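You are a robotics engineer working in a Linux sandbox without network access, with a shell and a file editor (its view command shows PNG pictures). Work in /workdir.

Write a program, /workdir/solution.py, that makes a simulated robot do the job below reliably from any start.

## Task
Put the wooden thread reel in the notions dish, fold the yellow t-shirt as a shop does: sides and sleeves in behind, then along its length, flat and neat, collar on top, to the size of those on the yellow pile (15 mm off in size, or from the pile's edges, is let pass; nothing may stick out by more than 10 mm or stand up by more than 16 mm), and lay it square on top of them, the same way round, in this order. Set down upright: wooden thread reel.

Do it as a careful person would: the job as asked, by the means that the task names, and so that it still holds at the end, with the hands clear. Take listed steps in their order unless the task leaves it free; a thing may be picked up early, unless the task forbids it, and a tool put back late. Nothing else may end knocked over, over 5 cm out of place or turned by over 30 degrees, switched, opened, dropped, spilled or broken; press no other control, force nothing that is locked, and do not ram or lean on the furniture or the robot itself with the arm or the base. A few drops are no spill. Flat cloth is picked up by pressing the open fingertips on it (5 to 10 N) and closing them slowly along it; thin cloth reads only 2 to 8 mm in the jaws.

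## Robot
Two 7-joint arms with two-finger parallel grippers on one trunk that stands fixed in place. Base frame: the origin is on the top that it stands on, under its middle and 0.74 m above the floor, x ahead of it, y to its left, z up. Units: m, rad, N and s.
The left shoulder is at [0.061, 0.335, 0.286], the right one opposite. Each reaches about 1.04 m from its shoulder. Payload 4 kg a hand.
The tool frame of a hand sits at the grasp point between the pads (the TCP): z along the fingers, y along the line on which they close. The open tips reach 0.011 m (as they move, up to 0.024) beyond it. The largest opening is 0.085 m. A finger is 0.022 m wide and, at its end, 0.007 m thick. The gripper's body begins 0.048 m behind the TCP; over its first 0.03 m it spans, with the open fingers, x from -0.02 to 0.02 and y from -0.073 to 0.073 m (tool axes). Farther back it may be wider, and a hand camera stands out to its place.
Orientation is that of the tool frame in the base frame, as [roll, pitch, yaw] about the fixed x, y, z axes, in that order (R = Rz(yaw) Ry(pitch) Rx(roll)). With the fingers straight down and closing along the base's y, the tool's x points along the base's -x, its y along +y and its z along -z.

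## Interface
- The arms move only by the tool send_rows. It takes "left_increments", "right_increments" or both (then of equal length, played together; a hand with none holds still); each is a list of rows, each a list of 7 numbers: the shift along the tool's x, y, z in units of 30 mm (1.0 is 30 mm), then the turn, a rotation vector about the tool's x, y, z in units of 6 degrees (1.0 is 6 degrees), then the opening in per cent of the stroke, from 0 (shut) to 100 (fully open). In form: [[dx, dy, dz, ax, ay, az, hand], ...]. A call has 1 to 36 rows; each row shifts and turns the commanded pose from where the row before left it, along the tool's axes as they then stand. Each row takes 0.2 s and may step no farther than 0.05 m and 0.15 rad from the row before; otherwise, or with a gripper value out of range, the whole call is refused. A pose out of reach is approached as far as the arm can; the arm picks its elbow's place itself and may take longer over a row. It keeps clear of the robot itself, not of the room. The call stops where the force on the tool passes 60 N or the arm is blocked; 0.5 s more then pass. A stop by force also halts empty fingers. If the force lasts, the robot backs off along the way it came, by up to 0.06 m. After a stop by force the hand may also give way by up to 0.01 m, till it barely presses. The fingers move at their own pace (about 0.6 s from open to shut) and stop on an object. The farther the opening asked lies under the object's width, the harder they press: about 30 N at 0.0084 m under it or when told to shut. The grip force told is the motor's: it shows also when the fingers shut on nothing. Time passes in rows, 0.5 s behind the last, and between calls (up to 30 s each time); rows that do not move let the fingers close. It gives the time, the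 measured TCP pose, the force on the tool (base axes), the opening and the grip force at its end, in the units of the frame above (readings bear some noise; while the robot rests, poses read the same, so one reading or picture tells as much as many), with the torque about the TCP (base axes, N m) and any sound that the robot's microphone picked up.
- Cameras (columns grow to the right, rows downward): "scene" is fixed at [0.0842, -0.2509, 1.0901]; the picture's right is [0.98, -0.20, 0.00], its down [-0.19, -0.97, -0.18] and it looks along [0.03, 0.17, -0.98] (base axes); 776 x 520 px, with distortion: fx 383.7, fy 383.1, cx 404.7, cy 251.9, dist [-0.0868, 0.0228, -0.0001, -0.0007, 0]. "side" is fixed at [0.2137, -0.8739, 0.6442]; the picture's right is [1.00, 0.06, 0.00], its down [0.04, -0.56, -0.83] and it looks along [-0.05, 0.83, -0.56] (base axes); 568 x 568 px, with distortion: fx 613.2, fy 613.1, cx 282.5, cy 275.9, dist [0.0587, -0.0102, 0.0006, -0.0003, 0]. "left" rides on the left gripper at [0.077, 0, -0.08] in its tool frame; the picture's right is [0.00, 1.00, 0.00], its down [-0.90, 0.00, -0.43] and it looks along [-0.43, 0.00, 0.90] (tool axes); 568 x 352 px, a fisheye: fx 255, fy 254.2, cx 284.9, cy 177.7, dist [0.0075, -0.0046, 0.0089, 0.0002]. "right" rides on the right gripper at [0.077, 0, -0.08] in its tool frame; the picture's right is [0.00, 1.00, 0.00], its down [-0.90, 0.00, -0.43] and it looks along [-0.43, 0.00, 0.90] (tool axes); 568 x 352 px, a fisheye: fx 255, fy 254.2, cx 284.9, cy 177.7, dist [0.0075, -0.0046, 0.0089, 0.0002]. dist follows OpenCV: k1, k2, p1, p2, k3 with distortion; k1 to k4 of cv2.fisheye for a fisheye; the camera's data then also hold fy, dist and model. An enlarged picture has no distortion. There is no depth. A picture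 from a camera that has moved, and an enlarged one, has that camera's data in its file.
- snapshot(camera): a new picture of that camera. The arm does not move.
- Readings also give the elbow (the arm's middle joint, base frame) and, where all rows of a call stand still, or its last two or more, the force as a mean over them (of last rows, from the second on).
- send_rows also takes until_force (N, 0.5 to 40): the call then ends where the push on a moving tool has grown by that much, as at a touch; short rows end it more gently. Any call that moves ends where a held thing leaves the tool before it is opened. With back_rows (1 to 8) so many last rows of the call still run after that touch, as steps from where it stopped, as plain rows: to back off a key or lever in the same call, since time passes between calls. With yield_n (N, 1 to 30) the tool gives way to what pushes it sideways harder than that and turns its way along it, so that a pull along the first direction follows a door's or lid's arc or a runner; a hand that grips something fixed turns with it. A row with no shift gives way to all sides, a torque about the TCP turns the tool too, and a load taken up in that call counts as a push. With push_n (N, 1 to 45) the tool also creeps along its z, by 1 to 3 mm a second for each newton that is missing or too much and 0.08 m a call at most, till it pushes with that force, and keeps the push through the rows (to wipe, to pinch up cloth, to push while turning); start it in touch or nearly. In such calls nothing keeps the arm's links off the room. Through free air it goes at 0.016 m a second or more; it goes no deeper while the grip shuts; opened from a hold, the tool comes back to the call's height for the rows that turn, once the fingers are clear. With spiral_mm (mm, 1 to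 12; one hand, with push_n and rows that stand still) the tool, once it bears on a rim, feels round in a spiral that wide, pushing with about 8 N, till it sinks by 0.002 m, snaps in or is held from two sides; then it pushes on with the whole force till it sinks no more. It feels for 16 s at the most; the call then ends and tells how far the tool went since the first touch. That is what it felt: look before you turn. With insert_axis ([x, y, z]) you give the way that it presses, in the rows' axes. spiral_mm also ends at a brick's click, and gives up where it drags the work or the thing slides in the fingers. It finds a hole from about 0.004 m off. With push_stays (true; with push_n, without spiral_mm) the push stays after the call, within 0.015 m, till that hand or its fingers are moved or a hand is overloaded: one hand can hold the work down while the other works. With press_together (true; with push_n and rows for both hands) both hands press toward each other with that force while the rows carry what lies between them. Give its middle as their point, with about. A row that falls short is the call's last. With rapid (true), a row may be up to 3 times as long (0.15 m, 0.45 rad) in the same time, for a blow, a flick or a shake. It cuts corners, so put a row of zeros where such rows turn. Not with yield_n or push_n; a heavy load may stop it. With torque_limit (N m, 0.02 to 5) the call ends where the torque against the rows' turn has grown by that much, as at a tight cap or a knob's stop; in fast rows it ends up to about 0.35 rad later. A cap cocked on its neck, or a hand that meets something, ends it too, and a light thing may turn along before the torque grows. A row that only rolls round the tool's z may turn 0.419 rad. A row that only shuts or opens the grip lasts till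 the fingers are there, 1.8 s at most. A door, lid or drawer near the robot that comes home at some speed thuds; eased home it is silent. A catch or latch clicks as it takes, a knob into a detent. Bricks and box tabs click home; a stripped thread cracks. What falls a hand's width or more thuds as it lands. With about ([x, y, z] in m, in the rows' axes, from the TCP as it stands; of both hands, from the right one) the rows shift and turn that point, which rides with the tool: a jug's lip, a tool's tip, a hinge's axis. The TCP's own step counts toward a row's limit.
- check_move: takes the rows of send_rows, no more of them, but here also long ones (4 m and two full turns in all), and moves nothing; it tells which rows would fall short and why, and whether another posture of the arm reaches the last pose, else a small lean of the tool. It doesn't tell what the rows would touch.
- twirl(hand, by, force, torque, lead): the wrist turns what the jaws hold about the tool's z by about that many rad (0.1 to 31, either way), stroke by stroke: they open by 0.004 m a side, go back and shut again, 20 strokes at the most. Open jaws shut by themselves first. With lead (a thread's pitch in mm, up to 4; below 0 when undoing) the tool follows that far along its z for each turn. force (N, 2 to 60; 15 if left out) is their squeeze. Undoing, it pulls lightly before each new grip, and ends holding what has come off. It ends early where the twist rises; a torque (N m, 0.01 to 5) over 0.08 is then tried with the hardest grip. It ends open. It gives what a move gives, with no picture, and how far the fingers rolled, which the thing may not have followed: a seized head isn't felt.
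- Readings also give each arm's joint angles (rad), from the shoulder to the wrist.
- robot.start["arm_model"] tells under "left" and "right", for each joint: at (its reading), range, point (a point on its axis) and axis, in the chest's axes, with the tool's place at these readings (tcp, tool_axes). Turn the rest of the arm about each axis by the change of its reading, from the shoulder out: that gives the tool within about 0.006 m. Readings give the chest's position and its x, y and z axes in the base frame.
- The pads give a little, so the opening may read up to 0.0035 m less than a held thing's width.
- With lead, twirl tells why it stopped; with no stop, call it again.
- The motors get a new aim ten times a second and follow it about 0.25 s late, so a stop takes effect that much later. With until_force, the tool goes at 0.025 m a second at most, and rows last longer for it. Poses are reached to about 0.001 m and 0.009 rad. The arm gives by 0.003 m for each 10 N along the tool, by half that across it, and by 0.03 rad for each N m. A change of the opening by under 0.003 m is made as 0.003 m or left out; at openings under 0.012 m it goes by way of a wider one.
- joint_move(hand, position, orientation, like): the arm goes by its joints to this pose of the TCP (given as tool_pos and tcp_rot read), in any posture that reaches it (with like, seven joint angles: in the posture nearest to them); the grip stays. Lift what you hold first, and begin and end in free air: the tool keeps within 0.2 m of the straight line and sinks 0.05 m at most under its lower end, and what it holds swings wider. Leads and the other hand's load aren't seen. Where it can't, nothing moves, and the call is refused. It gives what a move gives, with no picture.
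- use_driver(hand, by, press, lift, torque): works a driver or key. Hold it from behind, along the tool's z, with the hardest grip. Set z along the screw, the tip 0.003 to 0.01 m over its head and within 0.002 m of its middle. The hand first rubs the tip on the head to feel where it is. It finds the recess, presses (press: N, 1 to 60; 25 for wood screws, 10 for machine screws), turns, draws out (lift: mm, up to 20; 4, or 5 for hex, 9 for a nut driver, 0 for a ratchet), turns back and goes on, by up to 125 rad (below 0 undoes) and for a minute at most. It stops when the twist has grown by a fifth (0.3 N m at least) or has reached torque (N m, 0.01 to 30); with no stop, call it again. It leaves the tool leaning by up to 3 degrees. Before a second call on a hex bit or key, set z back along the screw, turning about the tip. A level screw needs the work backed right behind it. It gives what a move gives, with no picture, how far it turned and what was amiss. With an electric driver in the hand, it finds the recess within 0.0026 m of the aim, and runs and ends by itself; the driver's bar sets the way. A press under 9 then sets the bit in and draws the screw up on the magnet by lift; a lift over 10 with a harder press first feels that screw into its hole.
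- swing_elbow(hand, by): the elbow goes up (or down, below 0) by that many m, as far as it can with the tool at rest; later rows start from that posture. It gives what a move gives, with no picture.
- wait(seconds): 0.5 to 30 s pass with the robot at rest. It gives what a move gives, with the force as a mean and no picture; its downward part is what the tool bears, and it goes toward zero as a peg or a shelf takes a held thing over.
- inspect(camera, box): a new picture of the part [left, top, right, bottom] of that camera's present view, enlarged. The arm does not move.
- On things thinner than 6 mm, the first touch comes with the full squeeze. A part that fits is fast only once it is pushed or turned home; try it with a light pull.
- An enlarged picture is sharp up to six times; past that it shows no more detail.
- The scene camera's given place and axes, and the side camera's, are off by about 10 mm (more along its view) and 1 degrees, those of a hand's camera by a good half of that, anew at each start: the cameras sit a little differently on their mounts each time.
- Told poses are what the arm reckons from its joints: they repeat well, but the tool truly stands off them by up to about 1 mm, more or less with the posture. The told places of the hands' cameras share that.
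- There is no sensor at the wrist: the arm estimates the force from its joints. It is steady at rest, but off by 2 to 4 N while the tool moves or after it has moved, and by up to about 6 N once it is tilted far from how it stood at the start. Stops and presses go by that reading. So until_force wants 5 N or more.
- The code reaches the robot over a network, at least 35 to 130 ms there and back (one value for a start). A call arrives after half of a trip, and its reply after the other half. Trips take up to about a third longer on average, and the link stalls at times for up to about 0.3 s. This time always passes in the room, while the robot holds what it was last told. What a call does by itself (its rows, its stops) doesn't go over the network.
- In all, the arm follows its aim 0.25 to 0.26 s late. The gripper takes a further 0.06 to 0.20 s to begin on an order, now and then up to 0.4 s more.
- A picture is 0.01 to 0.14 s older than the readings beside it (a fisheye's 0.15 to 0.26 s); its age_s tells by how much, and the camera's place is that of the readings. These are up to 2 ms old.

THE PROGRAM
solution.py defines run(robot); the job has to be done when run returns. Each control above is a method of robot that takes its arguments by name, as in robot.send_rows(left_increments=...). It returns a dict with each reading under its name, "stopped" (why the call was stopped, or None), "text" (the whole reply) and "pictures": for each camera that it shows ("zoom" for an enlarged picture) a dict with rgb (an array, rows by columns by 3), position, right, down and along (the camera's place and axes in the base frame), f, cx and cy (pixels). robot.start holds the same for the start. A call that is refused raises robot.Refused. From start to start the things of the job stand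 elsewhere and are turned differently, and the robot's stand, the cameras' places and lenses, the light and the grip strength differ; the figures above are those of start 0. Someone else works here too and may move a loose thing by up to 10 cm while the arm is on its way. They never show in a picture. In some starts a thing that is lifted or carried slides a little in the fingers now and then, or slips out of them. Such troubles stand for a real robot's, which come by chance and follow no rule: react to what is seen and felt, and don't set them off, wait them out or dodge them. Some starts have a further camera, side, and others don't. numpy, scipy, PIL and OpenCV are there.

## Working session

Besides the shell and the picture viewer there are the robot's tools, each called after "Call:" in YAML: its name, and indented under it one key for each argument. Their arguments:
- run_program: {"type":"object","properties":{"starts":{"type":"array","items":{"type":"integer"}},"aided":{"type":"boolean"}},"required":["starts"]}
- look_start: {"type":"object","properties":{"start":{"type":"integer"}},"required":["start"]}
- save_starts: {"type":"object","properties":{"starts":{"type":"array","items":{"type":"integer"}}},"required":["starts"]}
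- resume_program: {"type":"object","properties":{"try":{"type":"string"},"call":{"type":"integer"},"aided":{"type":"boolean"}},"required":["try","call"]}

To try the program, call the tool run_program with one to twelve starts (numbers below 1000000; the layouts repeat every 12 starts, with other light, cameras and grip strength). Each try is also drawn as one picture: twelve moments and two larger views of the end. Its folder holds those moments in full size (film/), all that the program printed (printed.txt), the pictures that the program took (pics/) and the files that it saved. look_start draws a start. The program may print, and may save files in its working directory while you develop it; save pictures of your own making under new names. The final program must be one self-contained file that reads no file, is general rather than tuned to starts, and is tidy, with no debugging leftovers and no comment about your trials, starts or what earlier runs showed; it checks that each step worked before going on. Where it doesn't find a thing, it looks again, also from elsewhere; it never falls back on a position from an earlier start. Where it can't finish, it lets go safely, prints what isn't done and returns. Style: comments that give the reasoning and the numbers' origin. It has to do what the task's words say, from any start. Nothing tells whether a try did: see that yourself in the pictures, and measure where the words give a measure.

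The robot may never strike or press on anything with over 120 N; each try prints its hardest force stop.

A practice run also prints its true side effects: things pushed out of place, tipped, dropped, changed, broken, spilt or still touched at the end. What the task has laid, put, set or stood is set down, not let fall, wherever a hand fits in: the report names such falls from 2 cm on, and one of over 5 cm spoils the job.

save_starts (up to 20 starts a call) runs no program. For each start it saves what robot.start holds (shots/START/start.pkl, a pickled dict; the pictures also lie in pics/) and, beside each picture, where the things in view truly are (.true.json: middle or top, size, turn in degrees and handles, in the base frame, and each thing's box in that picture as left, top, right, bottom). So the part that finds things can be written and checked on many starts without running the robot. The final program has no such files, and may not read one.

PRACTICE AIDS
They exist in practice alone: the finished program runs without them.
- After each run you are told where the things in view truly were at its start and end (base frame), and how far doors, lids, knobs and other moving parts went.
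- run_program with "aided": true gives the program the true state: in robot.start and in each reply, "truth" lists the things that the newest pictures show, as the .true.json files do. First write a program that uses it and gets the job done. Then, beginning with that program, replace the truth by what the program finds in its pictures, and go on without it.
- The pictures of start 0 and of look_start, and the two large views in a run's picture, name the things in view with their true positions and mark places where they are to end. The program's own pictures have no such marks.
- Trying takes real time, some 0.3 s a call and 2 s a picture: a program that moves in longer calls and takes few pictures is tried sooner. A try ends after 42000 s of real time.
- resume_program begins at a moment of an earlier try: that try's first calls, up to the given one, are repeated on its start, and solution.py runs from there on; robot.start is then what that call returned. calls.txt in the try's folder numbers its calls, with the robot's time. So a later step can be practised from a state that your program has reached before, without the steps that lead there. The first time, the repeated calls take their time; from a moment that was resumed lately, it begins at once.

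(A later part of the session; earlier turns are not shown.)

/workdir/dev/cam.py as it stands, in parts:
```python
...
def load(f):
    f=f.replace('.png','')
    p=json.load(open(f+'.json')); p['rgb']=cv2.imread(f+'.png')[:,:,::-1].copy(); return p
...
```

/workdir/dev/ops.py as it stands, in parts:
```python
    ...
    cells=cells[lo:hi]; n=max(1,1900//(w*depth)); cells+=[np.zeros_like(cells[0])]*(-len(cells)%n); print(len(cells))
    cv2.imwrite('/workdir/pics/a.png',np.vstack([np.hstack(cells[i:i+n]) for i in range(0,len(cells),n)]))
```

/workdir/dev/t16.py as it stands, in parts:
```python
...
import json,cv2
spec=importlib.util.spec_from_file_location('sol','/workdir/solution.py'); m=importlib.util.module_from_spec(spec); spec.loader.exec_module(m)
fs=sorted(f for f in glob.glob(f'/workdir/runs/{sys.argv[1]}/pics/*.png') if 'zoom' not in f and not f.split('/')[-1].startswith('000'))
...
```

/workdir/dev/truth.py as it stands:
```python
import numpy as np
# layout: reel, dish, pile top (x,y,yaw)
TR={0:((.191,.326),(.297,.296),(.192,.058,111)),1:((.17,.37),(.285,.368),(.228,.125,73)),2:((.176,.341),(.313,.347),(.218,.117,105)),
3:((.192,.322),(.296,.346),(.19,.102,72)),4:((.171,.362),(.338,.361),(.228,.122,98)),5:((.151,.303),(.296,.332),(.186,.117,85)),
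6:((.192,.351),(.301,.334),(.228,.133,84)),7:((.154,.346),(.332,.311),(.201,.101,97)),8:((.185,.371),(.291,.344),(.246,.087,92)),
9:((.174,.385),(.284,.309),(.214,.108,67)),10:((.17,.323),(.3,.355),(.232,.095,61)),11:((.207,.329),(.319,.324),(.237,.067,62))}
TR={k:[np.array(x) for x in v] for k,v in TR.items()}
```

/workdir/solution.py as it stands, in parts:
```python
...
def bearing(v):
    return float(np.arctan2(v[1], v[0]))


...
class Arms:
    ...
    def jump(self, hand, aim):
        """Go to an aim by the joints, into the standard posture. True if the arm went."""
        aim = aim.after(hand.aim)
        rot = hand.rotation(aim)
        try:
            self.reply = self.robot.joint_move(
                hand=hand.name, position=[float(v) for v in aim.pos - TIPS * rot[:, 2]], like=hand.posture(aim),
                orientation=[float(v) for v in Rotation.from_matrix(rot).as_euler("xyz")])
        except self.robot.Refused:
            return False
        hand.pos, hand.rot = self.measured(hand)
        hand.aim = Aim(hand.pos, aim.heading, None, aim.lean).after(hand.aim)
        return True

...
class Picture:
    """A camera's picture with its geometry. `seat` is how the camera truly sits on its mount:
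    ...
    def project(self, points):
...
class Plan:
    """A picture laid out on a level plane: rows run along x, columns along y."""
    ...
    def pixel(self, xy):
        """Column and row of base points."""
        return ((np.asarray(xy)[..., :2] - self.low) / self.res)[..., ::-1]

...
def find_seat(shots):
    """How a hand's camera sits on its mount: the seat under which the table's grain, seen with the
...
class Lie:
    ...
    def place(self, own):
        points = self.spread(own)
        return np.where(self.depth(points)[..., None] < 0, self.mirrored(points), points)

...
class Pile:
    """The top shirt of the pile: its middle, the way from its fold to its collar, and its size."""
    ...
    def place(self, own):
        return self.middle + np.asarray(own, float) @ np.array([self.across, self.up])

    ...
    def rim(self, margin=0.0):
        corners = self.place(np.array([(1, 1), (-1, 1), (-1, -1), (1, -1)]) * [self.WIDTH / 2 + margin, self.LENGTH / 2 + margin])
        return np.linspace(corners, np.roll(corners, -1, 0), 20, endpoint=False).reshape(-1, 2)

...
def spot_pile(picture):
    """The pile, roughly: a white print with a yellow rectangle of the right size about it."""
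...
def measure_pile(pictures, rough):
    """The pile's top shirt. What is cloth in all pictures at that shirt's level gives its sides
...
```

Call:
run_program:
  starts: [60,61,62,63,64,65,66,67,68,69,70,71]

```text
start 60: the program ran to its end; ended at 2512 s after 1139 calls; force stops 0; side effects: none; picture: runs/047_start60/film.png
truly, at the start (base frame, m): wooden thread reel middle [0.191, 0.326, 0.025], turned 66.0 degrees; notions dish top [0.297, 0.296, 0.004], turned 75.0 degrees; yellow t-shirt middle [0.242, -0.264, 0.029], its own corners (two of the hem, then the upper outer ends) [[0.301, -0.241, 0.002], [0.281, -0.305, 0.002], [0.249, -0.35, 0.004], [0.218, -0.237, 0.001]], the middle of its top edge [0.234, -0.325, 0.027], 22% lying open
truly, at the end (base frame, m): wooden thread reel middle [0.293, 0.296, 0.029], turned 61.0 degrees; notions dish top [0.297, 0.296, 0.004], turned 75.0 degrees; yellow t-shirt middle [0.206, 0.067, 0.051], its own corners (two of the hem, then the upper outer ends) [[0.132, -0.005, 0.047], [0.098, 0.073, 0.05], [0.193, 0.031, 0.049], [0.161, 0.11, 0.055]], the middle of its top edge [0.115, 0.03, 0.045], 29% lying open; notions dish middle [0.297, 0.296, 0.014], turned 75.0 degrees; folded yellow t-shirt middle [0.191, 0.067, 0.03], turned 110.0 degrees; folded yellow t-shirt middle [0.195, 0.067, 0.01], turned 108.0 degrees
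truly, parts that move: red thread drawer slides from 0 (shut) to 129 (open) mm: 0 at the start, 0 to 0 on the way, 0 at the end; red beads drawer slides from 0 (shut) to 129 (open) mm: 0 at the start, 0 to 0 on the way, 0 at the end; red buttons drawer slides from 0 (shut) to 129 (open) mm: 0 at the start, 0 to 0 on the way, 0 at the end; pink beads drawer slides from 0 (shut) to 129 (open) mm: 0 at the start, 0 to 0 on the way, 0 at the end; pink buttons drawer slides from 0 (shut) to 129 (open) mm: 0 at the start, 0 to 0 on the way, 0 at the end; pink thread drawer slides from 0 (shut) to 129 (open) mm: 0 at the start, 0 to 0 on the way, 0 at the end; red bobbins drawer slides from 0 (shut) to 129 (open) mm: 0 at the start, 0 to 0 on the way, 0 at the end; dress form torso turns from 0 (shut) to 360 (open) degrees: -0 at the start, -0 to -0 on the way, -0 at the end
Trying again: the shirt does not lie on the pile to measure.
Trying again: stopped in row 1 (right hand): the force on the tool changed by as much as was asked; the commanded pose now lies on the row's line, as far along as the tool got.
Trying again: a hand does not get to its place.
Trying again: the shirt does not lie on the pile to measure.
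Trying again: a hand does not get to its place.
Trying again: the shirt does not lie on the pile to measure.
Trying again: the shirt does not lie on the pile to measure.

start 61: the program ran to its end; ended at 713 s after 331 calls; force stops 0; side effects: none; picture: runs/047_start61/film.png
truly, at the start (base frame, m): wooden thread reel middle [0.17, 0.37, 0.025], turned 100.0 degrees; notions dish top [0.284, 0.368, 0.004], turned 99.0 degrees; yellow t-shirt middle [0.216, -0.143, 0.029], its own corners (two of the hem, then the upper outer ends) [[0.271, -0.112, 0.002], [0.26, -0.178, 0.002], [0.234, -0.227, 0.004], [0.189, -0.119, 0.001]], the middle of its top edge [0.216, -0.204, 0.027], 22% lying open; red thread drawer middle [0.195, 0.6, 0.262], slid to 0.0 (shut 0.0, open 0.129); red bobbins drawer middle [0.195, 0.6, 0.354], slid to 0.0 (shut 0.0, open 0.129); folded yellow t-shirt middle [0.228, 0.125, 0.03], turned 74.0 degrees; red beads drawer middle [0.195, 0.6, 0.17], slid to 0.0 (shut 0.0, open 0.129); folded yellow t-shirt middle [0.238, 0.131, 0.01], turned 71.0 degrees; notions dish middle [0.284, 0.368, 0.014], turned 99.0 degrees; red buttons drawer middle [0.195, 0.6, 0.078], slid to 0.0 (shut 0.0, open 0.129); pink beads drawer middle [0.195, 0.715, 0.17], slid to 0.0 (shut 0.0, open 0.129); pink buttons drawer middle [0.195, 0.715, 0.078], slid to 0.0 (shut 0.0, open 0.129)
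truly, at the end (base frame, m): wooden thread reel middle [0.284, 0.368, 0.029], turned 89.0 degrees; notions dish top [0.284, 0.368, 0.004], turned 99.0 degrees; yellow t-shirt middle [0.231, 0.126, 0.051], its own corners (two of the hem, then the upper outer ends) [[0.125, 0.103, 0.044], [0.178, 0.213, 0.048], [0.204, 0.127, 0.055], [0.223, 0.187, 0.056]], the middle of its top edge [0.131, 0.154, 0.041], 30% lying open; folded yellow t-shirt middle [0.228, 0.125, 0.03], turned 74.0 degrees; folded yellow t-shirt middle [0.238, 0.131, 0.01], turned 71.0 degrees; notions dish middle [0.284, 0.368, 0.014], turned 99.0 degrees
truly, parts that move: red thread drawer slides from 0 (shut) to 129 (open) mm: 0 at the start, 0 to 0 on the way, 0 at the end; red bobbins drawer slides from 0 (shut) to 129 (open) mm: 0 at the start, 0 to 0 on the way, 0 at the end; red beads drawer slides from 0 (shut) to 129 (open) mm: 0 at the start, 0 to 0 on the way, 0 at the end; red buttons drawer slides from 0 (shut) to 129 (open) mm: 0 at the start, 0 to 0 on the way, 0 at the end; pink beads drawer slides from 0 (shut) to 129 (open) mm: 0 at the start, 0 to 0 on the way, 0 at the end; pink buttons drawer slides from 0 (shut) to 129 (open) mm: 0 at the start, 0 to 0 on the way, 0 at the end; pink thread drawer slides from 0 (shut) to 129 (open) mm: 0 at the start, 0 to 0 on the way, 0 at the end; dress form torso turns from 0 (shut) to 360 (open) degrees: -0 at the start, -0 to -0 on the way, -0 at the end
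Trying again: the fingers get no firm hold of the cloth.

start 62: the program ran to its end; ended at 1831 s after 817 calls; force stops 0; side effects: none; picture: runs/047_start62/film.png
truly, at the start (base frame, m): wooden thread reel middle [0.176, 0.341, 0.025], turned 52.0 degrees; notions dish top [0.313, 0.348, 0.004], turned 57.0 degrees; yellow t-shirt middle [0.193, -0.18, 0.029], its own corners (two of the hem, then the upper outer ends) [[0.248, -0.148, 0.002], [0.237, -0.214, 0.002], [0.212, -0.264, 0.004], [0.165, -0.157, 0.001]], the middle of its top edge [0.194, -0.242, 0.027], 21% lying open; folded yellow t-shirt middle [0.218, 0.117, 0.03], turned 105.0 degrees; folded yellow t-shirt middle [0.222, 0.121, 0.01], turned 102.0 degrees; notions dish middle [0.313, 0.348, 0.014], turned 57.0 degrees
truly, at the end (base frame, m): wooden thread reel middle [0.309, 0.346, 0.029], turned 51.0 degrees; notions dish top [0.313, 0.348, 0.004], turned 57.0 degrees; yellow t-shirt middle [0.232, 0.124, 0.051], its own corners (two of the hem, then the upper outer ends) [[0.144, 0.053, 0.043], [0.122, 0.177, 0.055], [0.218, 0.088, 0.048], [0.189, 0.164, 0.055]], the middle of its top edge [0.134, 0.108, 0.042], 29% lying open; notions dish middle [0.313, 0.348, 0.014], turned 57.0 degrees; folded yellow t-shirt middle [0.218, 0.117, 0.03], turned 105.0 degrees; folded yellow t-shirt middle [0.222, 0.121, 0.01], turned 102.0 degrees
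truly, parts that move: red bobbins drawer slides from 0 (shut) to 129 (open) mm: 0 at the start, 0 to 0 on the way, 0 at the end; red thread drawer slides from 0 (shut) to 129 (open) mm: 0 at the start, 0 to 0 on the way, 0 at the end; red beads drawer slides from 0 (shut) to 129 (open) mm: 0 at the start, 0 to 0 on the way, 0 at the end; red buttons drawer slides from 0 (shut) to 129 (open) mm: 0 at the start, 0 to 0 on the way, 0 at the end; pink beads drawer slides from 0 (shut) to 129 (open) mm: 0 at the start, 0 to 0 on the way, 0 at the end; pink buttons drawer slides from 0 (shut) to 129 (open) mm: 0 at the start, 0 to 0 on the way, 0 at the end; pink thread drawer slides from 0 (shut) to 129 (open) mm: 0 at the start, 0 to 0 on the way, 0 at the end; pink bobbins drawer slides from 0 (shut) to 129 (open) mm: 0 at the start, 0 to 0 on the way, 0 at the end
Trying again: the fingers get no firm hold of the cloth.
Trying again: a hand does not get to its place.
Trying again: the shirt does not lie on the pile to measure.
Trying again: the shirt does not lie on the pile to measure.
Trying again: a hand does not get to its place.

start 63: the program ran to its end; ended at 787 s after 374 calls; force stops 0; side effects: none; picture: runs/047_start63/film.png
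truly, at the start (base frame, m): wooden thread reel middle [0.192, 0.322, 0.025], turned 50.0 degrees; notions dish top [0.296, 0.346, 0.004], turned 110.0 degrees; yellow t-shirt middle [0.266, -0.247, 0.029], its own corners (two of the hem, then the upper outer ends) [[0.327, -0.231, 0.002], [0.3, -0.292, 0.002], [0.263, -0.333, 0.004], [0.245, -0.217, 0.001]], the middle of its top edge [0.251, -0.307, 0.027], 21% lying open; folded yellow t-shirt middle [0.19, 0.102, 0.03], turned 72.0 degrees
truly, at the end (base frame, m): wooden thread reel middle [0.293, 0.345, 0.029], turned 59.0 degrees; notions dish top [0.296, 0.346, 0.004], turned 110.0 degrees; yellow t-shirt middle [0.194, 0.103, 0.05], its own corners (two of the hem, then the upper outer ends) [[0.091, 0.091, 0.045], [0.126, 0.188, 0.047], [0.159, 0.085, 0.047], [0.171, 0.155, 0.06]], the middle of its top edge [0.102, 0.136, 0.043], 30% lying open; notions dish middle [0.296, 0.346, 0.014], turned 110.0 degrees; folded yellow t-shirt middle [0.19, 0.102, 0.03], turned 72.0 degrees; folded yellow t-shirt middle [0.201, 0.108, 0.01], turned 69.0 degrees
truly, parts that move: red thread drawer slides from 0 (shut) to 129 (open) mm: 0 at the start, 0 to 0 on the way, 0 at the end; red beads drawer slides from 0 (shut) to 129 (open) mm: 0 at the start, 0 to 0 on the way, 0 at the end; red bobbins drawer slides from 0 (shut) to 129 (open) mm: 0 at the start, 0 to 0 on the way, 0 at the end; red buttons drawer slides from 0 (shut) to 129 (open) mm: 0 at the start, 0 to 0 on the way, 0 at the end; pink beads drawer slides from 0 (shut) to 129 (open) mm: 0 at the start, 0 to 0 on the way, 0 at the end; pink buttons drawer slides from 0 (shut) to 129 (open) mm: 0 at the start, 0 to 0 on the way, 0 at the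 end; pink thread drawer slides from 0 (shut) to 129 (open) mm: 0 at the start, 0 to 0 on the way, 0 at the end; pink bobbins drawer slides from 0 (shut) to 129 (open) mm: 0 at the start, 0 to 0 on the way, 0 at the end
Trying again: the shirt does not lie on the pile to measure.

start 64: the program ran to its end; ended at 450 s after 212 calls; force stops 0; side effects: none; picture: runs/047_start64/film.png
truly, at the start (base frame, m): wooden thread reel middle [0.17, 0.362, 0.025], turned 81.0 degrees; notions dish top [0.338, 0.361, 0.004], turned 90.0 degrees; yellow t-shirt middle [0.244, -0.195, 0.029], its own corners (two of the hem, then the upper outer ends) [[0.301, -0.166, 0.002], [0.287, -0.232, 0.002], [0.26, -0.28, 0.004], [0.218, -0.171, 0.001]], the middle of its top edge [0.242, -0.257, 0.027], 21% lying open; folded yellow t-shirt middle [0.228, 0.122, 0.03], turned 98.0 degrees; folded yellow t-shirt middle [0.233, 0.127, 0.01], turned 96.0 degrees; notions dish middle [0.338, 0.361, 0.014], turned 90.0 degrees
truly, at the end (base frame, m): wooden thread reel middle [0.335, 0.361, 0.029], turned 72.0 degrees; notions dish top [0.338, 0.361, 0.004], turned 90.0 degrees; yellow t-shirt middle [0.233, 0.127, 0.05], its own corners (two of the hem, then the upper outer ends) [[0.151, 0.055, 0.045], [0.134, 0.172, 0.047], [0.208, 0.094, 0.046], [0.192, 0.17, 0.056]], the middle of its top edge [0.131, 0.114, 0.042], 31% lying open; folded yellow t-shirt middle [0.228, 0.122, 0.03], turned 98.0 degrees; notions dish middle [0.338, 0.361, 0.014], turned 90.0 degrees; folded yellow t-shirt middle [0.233, 0.127, 0.01], turned 96.0 degrees
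truly, parts that move: red beads drawer slides from 0 (shut) to 129 (open) mm: 0 at the start, 0 to 0 on the way, 0 at the end; red bobbins drawer slides from 0 (shut) to 129 (open) mm: 0 at the start, 0 to 0 on the way, 0 at the end; red thread drawer slides from 0 (shut) to 129 (open) mm: 0 at the start, 0 to 0 on the way, 0 at the end; red buttons drawer slides from 0 (shut) to 129 (open) mm: 0 at the start, 0 to 0 on the way, 0 at the end; pink beads drawer slides from 0 (shut) to 129 (open) mm: 0 at the start, 0 to 0 on the way, 0 at the end; pink buttons drawer slides from 0 (shut) to 129 (open) mm: 0 at the start, 0 to 0 on the way, 0 at the end; pink thread drawer slides from 0 (shut) to 129 (open) mm: 0 at the start, 0 to 0 on the way, 0 at the end; dress form torso turns from 0 (shut) to 360 (open) degrees: -0 at the start, -0 to -0 on the way, -0 at the end

start 65: the program ran to its end; ended at 570 s after 271 calls; force stops 0; side effects: none; picture: runs/047_start65/film.png
truly, at the start (base frame, m): wooden thread reel middle [0.151, 0.303, 0.025], turned 88.0 degrees; notions dish top [0.296, 0.332, 0.004], turned 80.0 degrees; yellow t-shirt middle [0.213, -0.28, 0.029], its own corners (two of the hem, then the upper outer ends) [[0.268, -0.249, 0.002], [0.257, -0.315, 0.002], [0.232, -0.364, 0.004], [0.185, -0.256, 0.001]], the middle of its top edge [0.213, -0.342, 0.027], 21% lying open; folded yellow t-shirt middle [0.186, 0.117, 0.03], turned 85.0 degrees
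truly, at the end (base frame, m): wooden thread reel middle [0.292, 0.332, 0.029], turned 104.0 degrees; notions dish top [0.296, 0.332, 0.004], turned 80.0 degrees; yellow t-shirt middle [0.19, 0.121, 0.052], its own corners (two of the hem, then the upper outer ends) [[0.103, 0.052, 0.049], [0.131, 0.19, 0.047], [0.164, 0.088, 0.052], [0.15, 0.162, 0.056]], the middle of its top edge [0.085, 0.14, 0.039], 31% lying open; notions dish middle [0.296, 0.332, 0.014], turned 80.0 degrees; folded yellow t-shirt middle [0.186, 0.117, 0.03], turned 85.0 degrees; folded yellow t-shirt middle [0.193, 0.124, 0.01], turned 82.0 degrees
truly, parts that move: red bobbins drawer slides from 0 (shut) to 129 (open) mm: 0 at the start, 0 to 0 on the way, 0 at the end; red beads drawer slides from 0 (shut) to 129 (open) mm: 0 at the start, 0 to 0 on the way, 0 at the end; red thread drawer slides from 0 (shut) to 129 (open) mm: 0 at the start, 0 to 0 on the way, 0 at the end; red buttons drawer slides from 0 (shut) to 129 (open) mm: 0 at the start, 0 to 0 on the way, 0 at the end; pink beads drawer slides from 0 (shut) to 129 (open) mm: 0 at the start, 0 to 0 on the way, 0 at the end; pink buttons drawer slides from 0 (shut) to 129 (open) mm: 0 at the start, 0 to 0 on the way, 0 at the end; pink thread drawer slides from 0 (shut) to 129 (open) mm: 0 at the start, 0 to 0 on the way, 0 at the end; dress form torso turns from 0 (shut) to 360 (open) degrees: -0 at the start, -0 to -0 on the way, -0 at the end

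start 66: the program ran to its end; ended at 1081 s after 493 calls; force stops 0; side effects: none; picture: runs/047_start66/film.png
truly, at the start (base frame, m): wooden thread reel middle [0.192, 0.351, 0.025], turned 67.0 degrees; notions dish top [0.301, 0.334, 0.004], turned 78.0 degrees; yellow t-shirt middle [0.229, -0.22, 0.029], its own corners (two of the hem, then the upper outer ends) [[0.284, -0.189, 0.002], [0.273, -0.255, 0.002], [0.248, -0.304, 0.004], [0.201, -0.196, 0.001]], the middle of its top edge [0.229, -0.282, 0.027], 21% lying open; folded yellow t-shirt middle [0.228, 0.133, 0.03], turned 84.0 degrees; folded yellow t-shirt middle [0.235, 0.14, 0.01], turned 81.0 degrees
truly, at the end (base frame, m): wooden thread reel middle [0.298, 0.332, 0.029], turned 59.0 degrees; notions dish top [0.301, 0.334, 0.004], turned 78.0 degrees; yellow t-shirt middle [0.237, 0.132, 0.05], its own corners (two of the hem, then the upper outer ends) [[0.14, 0.099, 0.044], [0.153, 0.192, 0.049], [0.22, 0.123, 0.046], [0.212, 0.18, 0.054]], the middle of its top edge [0.132, 0.133, 0.042], 31% lying open; folded yellow t-shirt middle [0.228, 0.133, 0.03], turned 84.0 degrees; notions dish middle [0.301, 0.334, 0.014], turned 78.0 degrees; folded yellow t-shirt middle [0.235, 0.14, 0.01], turned 81.0 degrees
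truly, parts that move: red bobbins drawer slides from 0 (shut) to 129 (open) mm: 0 at the start, 0 to 0 on the way, 0 at the end; red thread drawer slides from 0 (shut) to 129 (open) mm: 0 at the start, 0 to 0 on the way, 0 at the end; red beads drawer slides from 0 (shut) to 129 (open) mm: 0 at the start, 0 to 0 on the way, 0 at the end; red buttons drawer slides from 0 (shut) to 129 (open) mm: 0 at the start, 0 to 0 on the way, 0 at the end; pink beads drawer slides from 0 (shut) to 129 (open) mm: 0 at the start, 0 to 0 on the way, 0 at the end; pink buttons drawer slides from 0 (shut) to 129 (open) mm: 0 at the start, 0 to 0 on the way, 0 at the end; pink thread drawer slides from 0 (shut) to 129 (open) mm: 0 at the start, 0 to 0 on the way, 0 at the end; dress form torso turns from 0 (shut) to 360 (open) degrees: -0 at the start, -0 to -0 on the way, -0 at the end
Trying again: the shirt does not lie on the pile to measure.

start 67: the program ran to its end; ended at 1772 s after 788 calls; force stops 0; side effects: none; picture: runs/047_start67/film.png
truly, at the start (base frame, m): wooden thread reel middle [0.154, 0.346, 0.025], turned 106.0 degrees; notions dish top [0.332, 0.311, 0.004], turned 111.0 degrees; yellow t-shirt middle [0.264, -0.218, 0.029], its own corners (two of the hem, then the upper outer ends) [[0.327, -0.212, 0.002], [0.29, -0.268, 0.002], [0.247, -0.303, 0.004], [0.248, -0.186, 0.001]], the middle of its top edge [0.239, -0.275, 0.027], 22% lying open; folded yellow t-shirt middle [0.201, 0.101, 0.03], turned 97.0 degrees; notions dish middle [0.332, 0.311, 0.014], turned 111.0 degrees
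truly, at the end (base frame, m): wooden thread reel middle [0.328, 0.314, 0.029], turned 95.0 degrees; notions dish top [0.332, 0.311, 0.004], turned 111.0 degrees; yellow t-shirt middle [0.209, 0.103, 0.052], its own corners (two of the hem, then the upper outer ends) [[0.127, 0.051, 0.042], [0.116, 0.146, 0.047], [0.184, 0.074, 0.046], [0.163, 0.149, 0.057]], the middle of its top edge [0.101, 0.089, 0.041], 29% lying open; notions dish middle [0.332, 0.311, 0.014], turned 111.0 degrees; folded yellow t-shirt middle [0.201, 0.101, 0.03], turned 97.0 degrees; folded yellow t-shirt middle [0.205, 0.106, 0.01], turned 94.0 degrees
truly, parts that move: red bobbins drawer slides from 0 (shut) to 129 (open) mm: 0 at the start, 0 to 0 on the way, 0 at the end; red thread drawer slides from 0 (shut) to 129 (open) mm: 0 at the start, 0 to 0 on the way, 0 at the end; red beads drawer slides from 0 (shut) to 129 (open) mm: 0 at the start, 0 to 0 on the way, 0 at the end; red buttons drawer slides from 0 (shut) to 129 (open) mm: 0 at the start, 0 to 0 on the way, 0 at the end; pink beads drawer slides from 0 (shut) to 129 (open) mm: 0 at the start, 0 to 0 on the way, 0 at the end; pink buttons drawer slides from 0 (shut) to 129 (open) mm: 0 at the start, 0 to 0 on the way, 0 at the end; pink thread drawer slides from 0 (shut) to 129 (open) mm: 0 at the start, 0 to 0 on the way, 0 at the end; pink bobbins drawer slides from 0 (shut) to 129 (open) mm: 0 at the start, 0 to 0 on the way, 0 at the end
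Trying again: the shirt does not lie on the pile to measure.
Trying again: the shirt does not lie on the pile to measure.
Trying again: the fingers get no firm hold of the cloth.
Trying again: a hand does not get to its place.

start 68: the program ran to its end; ended at 985 s after 440 calls; force stops 0; side effects: none; picture: runs/047_start68/film.png
truly, at the start (base frame, m): wooden thread reel middle [0.185, 0.371, 0.025], turned 68.0 degrees; notions dish top [0.29, 0.344, 0.004], turned 158.0 degrees; yellow t-shirt middle [0.169, -0.186, 0.029], its own corners (two of the hem, then the upper outer ends) [[0.218, -0.145, 0.002], [0.22, -0.212, 0.002], [0.204, -0.265, 0.004], [0.138, -0.169, 0.001]], the middle of its top edge [0.182, -0.247, 0.027], 22% lying open; folded yellow t-shirt middle [0.246, 0.087, 0.03], turned 92.0 degrees; folded yellow t-shirt middle [0.25, 0.094, 0.01], turned 89.0 degrees; notions dish middle [0.29, 0.344, 0.014], turned 158.0 degrees
truly, at the end (base frame, m): wooden thread reel middle [0.288, 0.342, 0.029], turned 54.0 degrees; notions dish top [0.29, 0.344, 0.004], turned 158.0 degrees; yellow t-shirt middle [0.249, 0.09, 0.051], its own corners (two of the hem, then the upper outer ends) [[0.194, 0.038, 0.042], [0.174, 0.163, 0.045], [0.235, 0.075, 0.052], [0.19, 0.119, 0.051]], the middle of its top edge [0.14, 0.086, 0.022], 32% lying open; folded yellow t-shirt middle [0.246, 0.087, 0.03], turned 92.0 degrees; notions dish middle [0.29, 0.344, 0.014], turned 158.0 degrees; folded yellow t-shirt middle [0.25, 0.094, 0.01], turned 89.0 degrees
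truly, parts that move: red bobbins drawer slides from 0 (shut) to 129 (open) mm: 0 at the start, 0 to 0 on the way, 0 at the end; red thread drawer slides from 0 (shut) to 129 (open) mm: 0 at the start, 0 to 0 on the way, 0 at the end; red beads drawer slides from 0 (shut) to 129 (open) mm: 0 at the start, 0 to 0 on the way, 0 at the end; red buttons drawer slides from 0 (shut) to 129 (open) mm: 0 at the start, 0 to 0 on the way, 0 at the end; pink beads drawer slides from 0 (shut) to 129 (open) mm: 0 at the start, 0 to 0 on the way, 0 at the end; pink buttons drawer slides from 0 (shut) to 129 (open) mm: 0 at the start, 0 to 0 on the way, 0 at the end; pink thread drawer slides from 0 (shut) to 129 (open) mm: 0 at the start, 0 to 0 on the way, 0 at the end; dress form torso turns from 0 (shut) to 360 (open) degrees: -0 at the start, -0 to -0 on the way, -0 at the end
Trying again: the fingers get no firm hold of the cloth.
Trying again: a fold has not come out to size.

start 69: the program ran to its end; ended at 384 s after 186 calls; force stops 0; side effects: none; picture: runs/047_start69/film.png
truly, at the start (base frame, m): wooden thread reel middle [0.174, 0.385, 0.025], turned 64.0 degrees; notions dish top [0.284, 0.309, 0.004], turned 98.0 degrees; yellow t-shirt middle [0.271, -0.165, 0.029], its own corners (two of the hem, then the upper outer ends) [[0.334, -0.159, 0.002], [0.297, -0.215, 0.002], [0.254, -0.25, 0.004], [0.255, -0.133, 0.001]], the middle of its top edge [0.246, -0.222, 0.027], 21% lying open; folded yellow t-shirt middle [0.214, 0.108, 0.03], turned 67.0 degrees; folded yellow t-shirt middle [0.227, 0.113, 0.01], turned 64.0 degrees
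truly, at the end (base frame, m): wooden thread reel middle [0.281, 0.31, 0.029], turned 39.0 degrees; notions dish top [0.284, 0.309, 0.004], turned 98.0 degrees; yellow t-shirt middle [0.216, 0.11, 0.051], its own corners (two of the hem, then the upper outer ends) [[0.11, 0.098, 0.042], [0.152, 0.18, 0.05], [0.183, 0.089, 0.046], [0.195, 0.168, 0.062]], the middle of its top edge [0.122, 0.153, 0.04], 29% lying open; notions dish middle [0.284, 0.309, 0.014], turned 98.0 degrees; folded yellow t-shirt middle [0.214, 0.109, 0.03], turned 67.0 degrees; folded yellow t-shirt middle [0.227, 0.113, 0.01], turned 64.0 degrees
truly, parts that move: red bobbins drawer slides from 0 (shut) to 129 (open) mm: 0 at the start, 0 to 0 on the way, 0 at the end; red thread drawer slides from 0 (shut) to 129 (open) mm: 0 at the start, 0 to 0 on the way, 0 at the end; red beads drawer slides from 0 (shut) to 129 (open) mm: 0 at the start, 0 to 0 on the way, 0 at the end; red buttons drawer slides from 0 (shut) to 129 (open) mm: 0 at the start, 0 to 0 on the way, 0 at the end; pink beads drawer slides from 0 (shut) to 129 (open) mm: 0 at the start, 0 to 0 on the way, 0 at the end; pink buttons drawer slides from 0 (shut) to 129 (open) mm: 0 at the start, 0 to 0 on the way, 0 at the end; pink thread drawer slides from 0 (shut) to 129 (open) mm: 0 at the start, 0 to 0 on the way, 0 at the end; pink bobbins drawer slides from 0 (shut) to 129 (open) mm: 0 at the start, 0 to 0 on the way, 0 at the end

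start 70: the program ran to its end; ended at 386 s after 188 calls; force stops 0; side effects: none; picture: runs/047_start70/film.png
truly, at the start (base frame, m): wooden thread reel middle [0.17, 0.323, 0.025], turned 118.0 degrees; notions dish top [0.3, 0.355, 0.004], turned 111.0 degrees; yellow t-shirt middle [0.236, -0.138, 0.029], its own corners (two of the hem, then the upper outer ends) [[0.297, -0.122, 0.002], [0.27, -0.183, 0.002], [0.233, -0.224, 0.004], [0.215, -0.108, 0.001]], the middle of its top edge [0.221, -0.198, 0.027], 22% lying open; folded yellow t-shirt middle [0.232, 0.095, 0.03], turned 61.0 degrees; red bobbins drawer middle [0.195, 0.6, 0.354], slid to 0.0 (shut 0.0, open 0.129); folded yellow t-shirt middle [0.246, 0.097, 0.01], turned 58.0 degrees; red thread drawer middle [0.195, 0.6, 0.262], slid to 0.0 (shut 0.0, open 0.129); red beads drawer middle [0.195, 0.6, 0.17], slid to 0.0 (shut 0.0, open 0.129); pink thread drawer middle [0.195, 0.715, 0.262], slid to 0.0 (shut 0.0, open 0.129); notions dish middle [0.3, 0.355, 0.014], turned 111.0 degrees; red buttons drawer middle [0.195, 0.6, 0.078], slid to 0.0 (shut 0.0, open 0.129); pink beads drawer middle [0.195, 0.715, 0.17], slid to 0.0 (shut 0.0, open 0.129)
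truly, at the end (base frame, m): wooden thread reel middle [0.298, 0.355, 0.029], turned 129.0 degrees; notions dish top [0.3, 0.355, 0.004], turned 111.0 degrees; yellow t-shirt middle [0.232, 0.093, 0.051], its own corners (two of the hem, then the upper outer ends) [[0.139, 0.093, 0.045], [0.215, 0.186, 0.047], [0.193, 0.093, 0.048], [0.214, 0.151, 0.052]], the middle of its top edge [0.13, 0.132, 0.03], 31% lying open; folded yellow t-shirt middle [0.232, 0.095, 0.03], turned 61.0 degrees; notions dish middle [0.3, 0.355, 0.014], turned 111.0 degrees; folded yellow t-shirt middle [0.246, 0.097, 0.01], turned 58.0 degrees
truly, parts that move: red bobbins drawer slides from 0 (shut) to 129 (open) mm: 0 at the start, 0 to 0 on the way, 0 at the end; red thread drawer slides from 0 (shut) to 129 (open) mm: 0 at the start, 0 to 0 on the way, 0 at the end; red beads drawer slides from 0 (shut) to 129 (open) mm: 0 at the start, 0 to 0 on the way, 0 at the end; pink thread drawer slides from 0 (shut) to 129 (open) mm: 0 at the start, 0 to 0 on the way, 0 at the end; red buttons drawer slides from 0 (shut) to 129 (open) mm: 0 at the start, 0 to 0 on the way, 0 at the end; pink beads drawer slides from 0 (shut) to 129 (open) mm: 0 at the start, 0 to 0 on the way, 0 at the end; pink buttons drawer slides from 0 (shut) to 129 (open) mm: 0 at the start, 0 to 0 on the way, 0 at the end; dress form torso turns from 0 (shut) to 360 (open) degrees: -0 at the start, -0 to -0 on the way, -0 at the end

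start 71: the program ran to its end; ended at 427 s after 221 calls; force stops 0; side effects: none; picture: runs/047_start71/film.png
truly, at the start (base frame, m): wooden thread reel middle [0.207, 0.329, 0.025], turned 113.0 degrees; notions dish top [0.32, 0.324, 0.004], turned 121.0 degrees; yellow t-shirt middle [0.238, -0.216, 0.029], its own corners (two of the hem, then the upper outer ends) [[0.299, -0.199, 0.002], [0.273, -0.261, 0.002], [0.236, -0.302, 0.004], [0.217, -0.187, 0.001]], the middle of its top edge [0.224, -0.276, 0.027], 21% lying open; folded yellow t-shirt middle [0.237, 0.067, 0.03], turned 62.0 degrees; folded yellow t-shirt middle [0.251, 0.069, 0.01], turned 59.0 degrees
truly, at the end (base frame, m): wooden thread reel middle [0.314, 0.323, 0.029], turned 114.0 degrees; notions dish top [0.32, 0.324, 0.004], turned 121.0 degrees; yellow t-shirt middle [0.292, -0.207, 0.01], its own corners (two of the hem, then the upper outer ends) [[0.269, -0.322, 0.007], [0.33, -0.297, 0.005], [0.279, -0.221, 0.017], [0.338, -0.207, 0.01]], the middle of its top edge [0.298, -0.298, 0.002], 30% lying open; notions dish middle [0.32, 0.324, 0.014], turned 121.0 degrees; folded yellow t-shirt middle [0.256, 0.095, 0.01], turned 64.0 degrees; folded yellow t-shirt middle [0.233, 0.066, 0.03], turned 66.0 degrees
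truly, parts that move: red beads drawer slides from 0 (shut) to 129 (open) mm: 0 at the start, 0 to 0 on the way, 0 at the end; red bobbins drawer slides from 0 (shut) to 129 (open) mm: 0 at the start, 0 to 0 on the way, 0 at the end; red thread drawer slides from 0 (shut) to 129 (open) mm: 0 at the start, 0 to 0 on the way, 0 at the end; red buttons drawer slides from 0 (shut) to 129 (open) mm: 0 at the start, 0 to 0 on the way, 0 at the end; pink beads drawer slides from 0 (shut) to 129 (open) mm: 0 at the start, 0 to 0 on the way, 0 at the end; pink buttons drawer slides from 0 (shut) to 129 (open) mm: 0 at the start, 0 to 0 on the way, 0 at the end; pink thread drawer slides from 0 (shut) to 129 (open) mm: 0 at the start, 0 to 0 on the way, 0 at the end; dress form torso turns from 0 (shut) to 360 (open) degrees: -0 at the start, -0 to -0 on the way, -0 at the end
Not done: fold the shirt and lay it on the pile (the pile was not found).
```

```bash
cd /workdir
ls runs/047_start71 runs/047_start71/pics | grep -v json | tr '\n' ' '; cat dev/fin2.py; tail -5 runs/047_start71/calls.txt
```

```text
runs/047_start71: calls.txt film film.png pics printed.txt solution.py  runs/047_start71/pics: 000_left.png 000_right.png 000_scene.png 000_side.png 006_left.png 010_left.png 013_left.png 017_left.png 021_left.png 025_left.png 034_left.png 040_left.png 045_right.png 049_right.png 052_right.png 056_right.png 060_right.png 063_right.png 068_right.png 080_right.png 091_left.png 106_right.png 117_right.png 131_right.png 147_right.png 163_right.png 176_right.png 185_right.png 194_right.png 201_right.png 214_right.png 217_right.png 220_right.png 223_right.png 226_right.png 230_right.png 233_right.png 236_right.png 239_right.png 242_right.png 245_right.png 249_right.png 252_right.png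 255_right.png 258_right.png # fin2.py run... : per run: strip look, packet look, and the last survey's pictures, laid out in the pile's frame
exec(open('/workdir/dev/fits.py').read().split("if __na"+"me__")[0])
def seat_of(run,hand=1):
    txt=open(f'/workdir/runs/{run}/log.txt').read(); txt=txt[txt.index('dict_values'):]
    return np.array(ast.literal_eval(re.findall(r'array\((\[[^\]]*\])',txt)[hand]))
def surveys(run):
    """(index of picture) for each 'N ' line: the 3 pictures before it"""
    n=0; out=[]
    for l in open(f'/workdir/runs/{run}/log.txt'):
        if l.startswith('    T ['): n+=1
        elif l.startswith(('N laid','N pats')): out.append((l[2:6],n))
        elif l.startswith('size'): out.append(('size',n))
    return out
def pile_of(run):
    l=[l for l in open(f'/workdir/runs/{run}/log.txt') if l.startswith('pile')][-1]
    m=re.match(r'pile \[([^\]]*)\] ([-\d.]+)',l)
    return Pile([float(v) for v in m[1].split()],ray(np.radians(float(m[2])+90)))
if __name__=='__main__':
  ims=[]
  for run in sys.argv[1:]:
    L=list(looks(run)); seat=seat_of(run); S=surveys(run)
    last=[n for t,n in S if t=='pats'][-1]; sizes=[n for t,n in S if t=='size' and n<last][-2:]
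    g=np.arange(-0.14,0.14,0.00085); U,V=np.meshgrid(g,-g)
    for k,i in enumerate([sizes[0]-1,sizes[1]-1,last-3,last-2,last-1]):
        f,pile,t,op=L[i]; p=Picture(raw(f),seat); z=0.055
        if k<2:
            v=View(p,pile); c=v.cloth.mean(0); sc=1.5 if k==0 else 1
            P=c+np.dstack([-U,-V])*sc; z=0.012
        else: P=pile.place(np.dstack([U,V]))
        m=p.project(np.dstack([P,np.full_like(U,z)])).astype(np.float32)
        im=cv2.remap(p.rgb,m[...,0],m[...,1],cv2.INTER_CUBIC); c=lambda u,v:(int((u+0.14)/0.00085),int((0.14-v)/0.00085))
        if k>=1: cv2.rectangle(im,c(-0.09,0.0995),c(0.09,-0.0995),(0,0,255),1)
        cv2.putText(im,run[9:],(2,14),0,0.5,(0,0,0),1); ims.append(im)
  save('a.png',ims,5)
217 418.9 s send_rows
218 420.0 s wait
219 420.1 s snapshot
220 422.5 s send_rows
221 427.1 s send_rows
```

View /workdir/runs/047_start71/film.png

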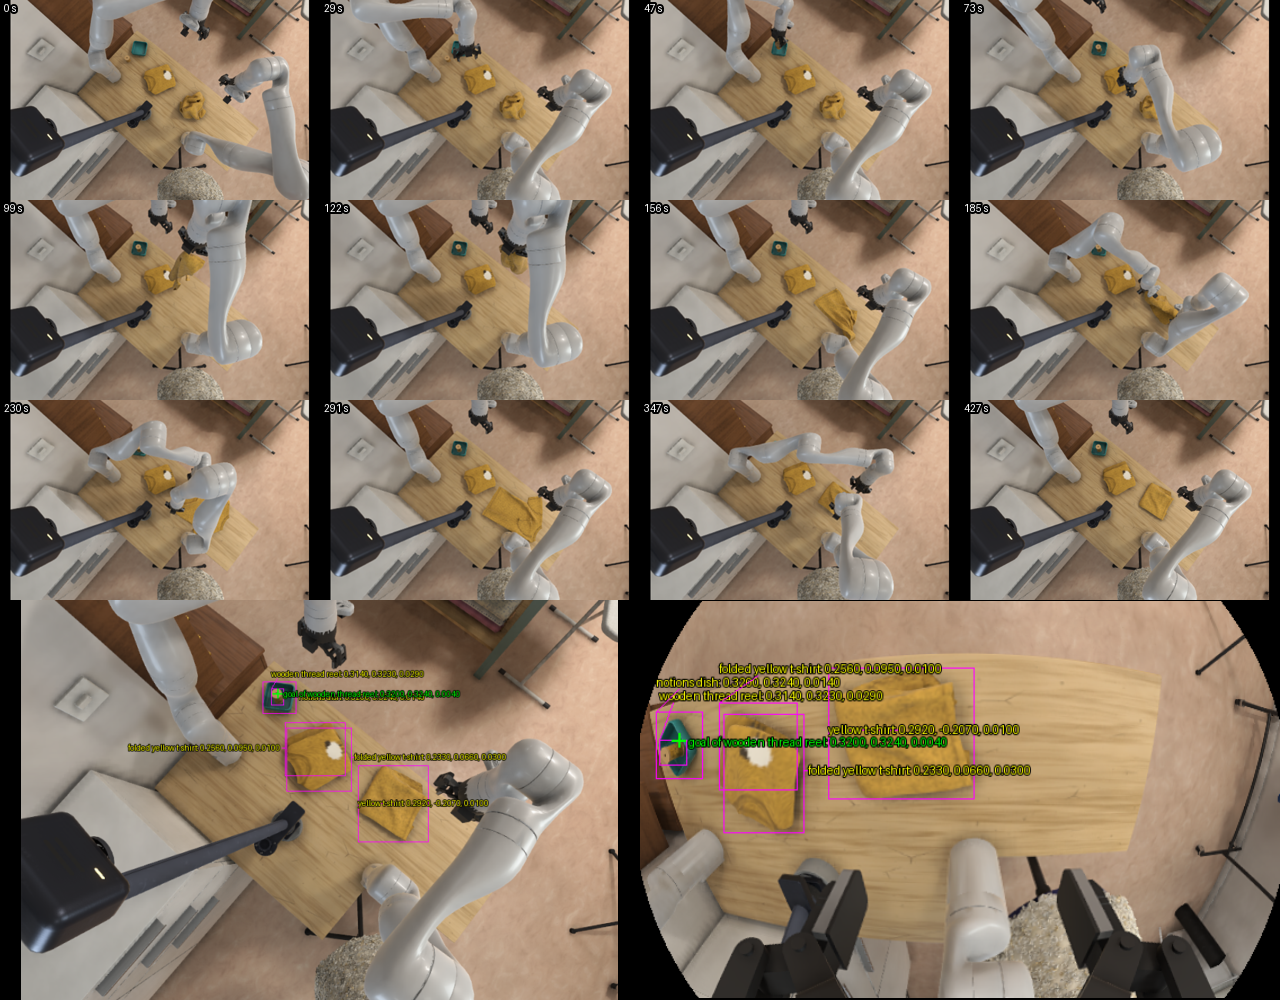

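```bash
cd /workdir; cat dev/fits.py | head -30; cat > dev/u.py <<'E'
# shared helpers for unaided clean runs (no log): exec this
import sys,glob,json,cv2,re,os,pickle,numpy as np
exec(open('/workdir/dev/final_047.py').read() if not os.environ.get('CUR') else open('/workdir/solution.py').read())
def raw(f):
    d=json.load(open(f[:-4]+'.json')); d['rgb']=cv2.imread(f)[:,:,::-1].copy()
    for k in ('position','right','down','along'): d[k]=np.array(d[k])
    return d
def pics(run): return sorted((f for f in glob.glob(f'/workdir/runs/{run}/pics/*.png') if not f.split('/')[-1].startswith('000')),key=num)
def num(f): return int(f.split('/')[-1].split('_')[0])
def seat_pile(run):
    c=f'/workdir/runs/{run}/seat.pkl'
    if not os.path.exists(c):
        R=[raw(f) for f in [f for f in pics(run) if 'right' in f][:6]]
        seat=find_seat(R[:2]+R[3:6]); rough=spot_pile(Picture(R[2])); p=measure_pile([Picture(r,seat) for r in R[3:6]],rough)
        pickle.dump((seat,p.middle,p.up),open(c,'wb'))
    seat,m,u=pickle.load(open(c,'rb')); return seat,Pile(m,u)
def save(name,ims,cols):
    h=max(i.shape[0] for i in ims); w=max(i.shape[1] for i in ims)
    ims=[cv2.copyMakeBorder(np.ascontiguousarray(i),0,h-i.shape[0],0,w-i.shape[1],0) for i in ims]
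    ims+=[np.zeros_like(ims[0])]*(-len(ims)%cols)
    cv2.imwrite('/workdir/pics/'+name,np.vstack([np.hstack(ims[i:i+cols]) for i in range(0,len(ims),cols)])[:,:,::-1])
def top(f,seat,pile,z=0.01,res=0.0025,low=(0.0,-0.66),high=(0.46,0.28),label=None):
    plan=Plan(Picture(raw(f),seat),low,high,z,res); im=plan.rgb.copy()
    cv2.polylines(im,[np.round(plan.pixel(pile.rim())).astype(np.int32)],True,(0,0,255),1)
    im=im[::-1,::-1].copy(); cv2.putText(im,label or f.split('/')[-1][:-4],(2,12),0,0.45,(0,0,0),1); return im
def inpile(f,pile,seat,z=0.055,res=0.00085,h=0.13):
    g=np.arange(-h,h,res); U,V=np.meshgrid(g,-g)
    p=Picture(raw(f),seat); P=pile.place(np.dstack([U,V]))
    m=p.project(np.dstack([P,np.full_like(U,z)])).astype(np.float32)
    im=cv2.remap(p.rgb,m[...,0],m[...,1],cv2.INTER_CUBIC); c=lambda u,v:(int((u+h)/res),int((h-v)/res))
    cv2.rectangle(im,c(-0.09,0.0995),c(0.09,-0.0995),(0,0,255),1); return im
E
cat > dev/t17.py <<'E'
exec(open('/workdir/dev/u.py').read())
run=sys.argv[1]; seat,pile=seat_pile(run); print(pile.middle,np.degrees(bearing(pile.up))-90)
F=[f for f in pics(run) if int(sys.argv[2])<=num(f)<=int(sys.argv[3])]
save('a.png',[top(f,seat,pile,0.03) for f in F],4)
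E
python3 dev/t17.py 047_start71 68 217; sed -n 95,185p runs/047_start71/calls.txt | tr '\n' ';' | sed 's/send_rows/R/g;s/ s / /g'
```

```text
# fits.py TRY : fit_lie on all standard looks against truth
exec(open('/workdir/dev/off.py').read()); exec(open('/workdir/dev/truth.py').read())
import re,ast,pickle
def looks(run):
    s=int(run.split('start')[1])%12; pile=Pile(TR[s][2][:2],ray(np.radians(TR[s][2][2]+90)))
    T=[l for l in open(f'/workdir/runs/{run}/log.txt') if l.startswith('    T [')]
    F=[f for f in pics(run) if 'zoom' not in f]
    for f,l in zip(F,T):
        c=ast.literal_eval(l[6:l.index(' neck')]); n=ast.literal_eval(l[l.index('neck')+5:l.index(' open')])
        yield f,pile,np.array(c+[n])[:,:2],float(l.split('open')[1].split()[0])
OWN=np.array([(0.137,-0.39),(-0.137,-0.39),(-0.228,-0.105),(0.228,-0.105),(0,-0.018)])
def err(lie,t): return min((np.linalg.norm(lie.place(OWN*[s,1])-t,axis=1) for s in (1,-1)),key=np.sum)
if __name__=='__main__':
  out=[]
  for r in sorted(glob.glob(f'/workdir/runs/{sys.argv[1]}_*')):
    run=r.split('/')[-1]
    for f,pile,t,op in looks(run):
        p=pic(f)
        if 'right' not in f or np.linalg.norm(p.place-(0.377,-0.31,0.44))>0.02: continue
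        v=View(p,pile)
        if v.area<0.05 or (v.area<0.075 and op>0 and np.linalg.norm(t[0]-t[1])<0.12 and np.linalg.norm(t[2]-t[3])<0.15): continue
        lie=fit_lie(v); e=err(lie,t); d=np.abs(lie.outside(v.outline))
        out.append((lie.match,run[4:],f.split('/')[-1][:3],round(v.area,3),op,(e*1000).round().astype(int).tolist(),round(np.percentile(d,90)*1000),round(d.max()*1000),round(np.degrees(wrap(bearing(lie.up))))))
  for o in sorted(out): print(f'{o[0]:.3f}',*o[1:])
[0.23720838 0.06619516] 62.106958432415695
95 183.5 R;96 185.5 R;97 191.4 R;98 195.8 R;99 195.9 check_move;100 199.6 R;101 202.1 R;102 206.8 R;103 208.0 wait;104 208.1 snapshot;105 208.6 check_move;106 214.7 R;107 216.4 R;108 217.8 R;109 219.1 R;110 220.4 R;111 220.5 check_move;112 226.6 R;113 226.7 check_move;114 230.5 R;115 232.2 R;116 235.1 R;117 236.3 wait;118 236.3 snapshot;119 237.0 check_move;120 241.8 R;121 243.5 R;122 244.9 R;123 246.2 R;124 247.6 R;125 250.5 R;126 253.7 R;127 255.6 R;128 260.1 R;129 263.1 joint_move;130 265.0 joint_move;131 266.2 wait;132 266.2 snapshot;133 266.9 check_move;134 272.0 R;135 273.7 R;136 275.6 R;137 279.0 R;138 282.1 R;139 283.9 R;140 288.4 R;141 290.1 joint_move;142 291.2 wait;143 291.3 snapshot;144 291.8 check_move;145 296.9 R;146 298.7 R;147 303.8 R;148 305.7 R;149 310.1 R;150 311.2 wait;151 311.3 snapshot;152 317.0 R;153 317.0 check_move;154 319.6 R;155 321.6 R;156 323.0 R;157 327.5 R;158 328.6 wait;159 328.7 snapshot;160 331.7 R;161 333.8 R;162 337.1 R;163 340.7 R;164 342.6 joint_move;165 343.7 wait;166 343.8 snapshot;167 346.8 R;168 348.8 R;169 350.5 R;170 352.2 R;171 353.9 R;172 355.6 R;173 357.2 R;174 361.3 R;175 364.0 R;176 365.1 wait;177 365.1 snapshot;178 368.3 R;179 369.4 wait;180 369.5 snapshot;181 371.8 R;182 372.9 wait;183 373.0 snapshot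;184 376.6 R;185 377.8 wait;
```

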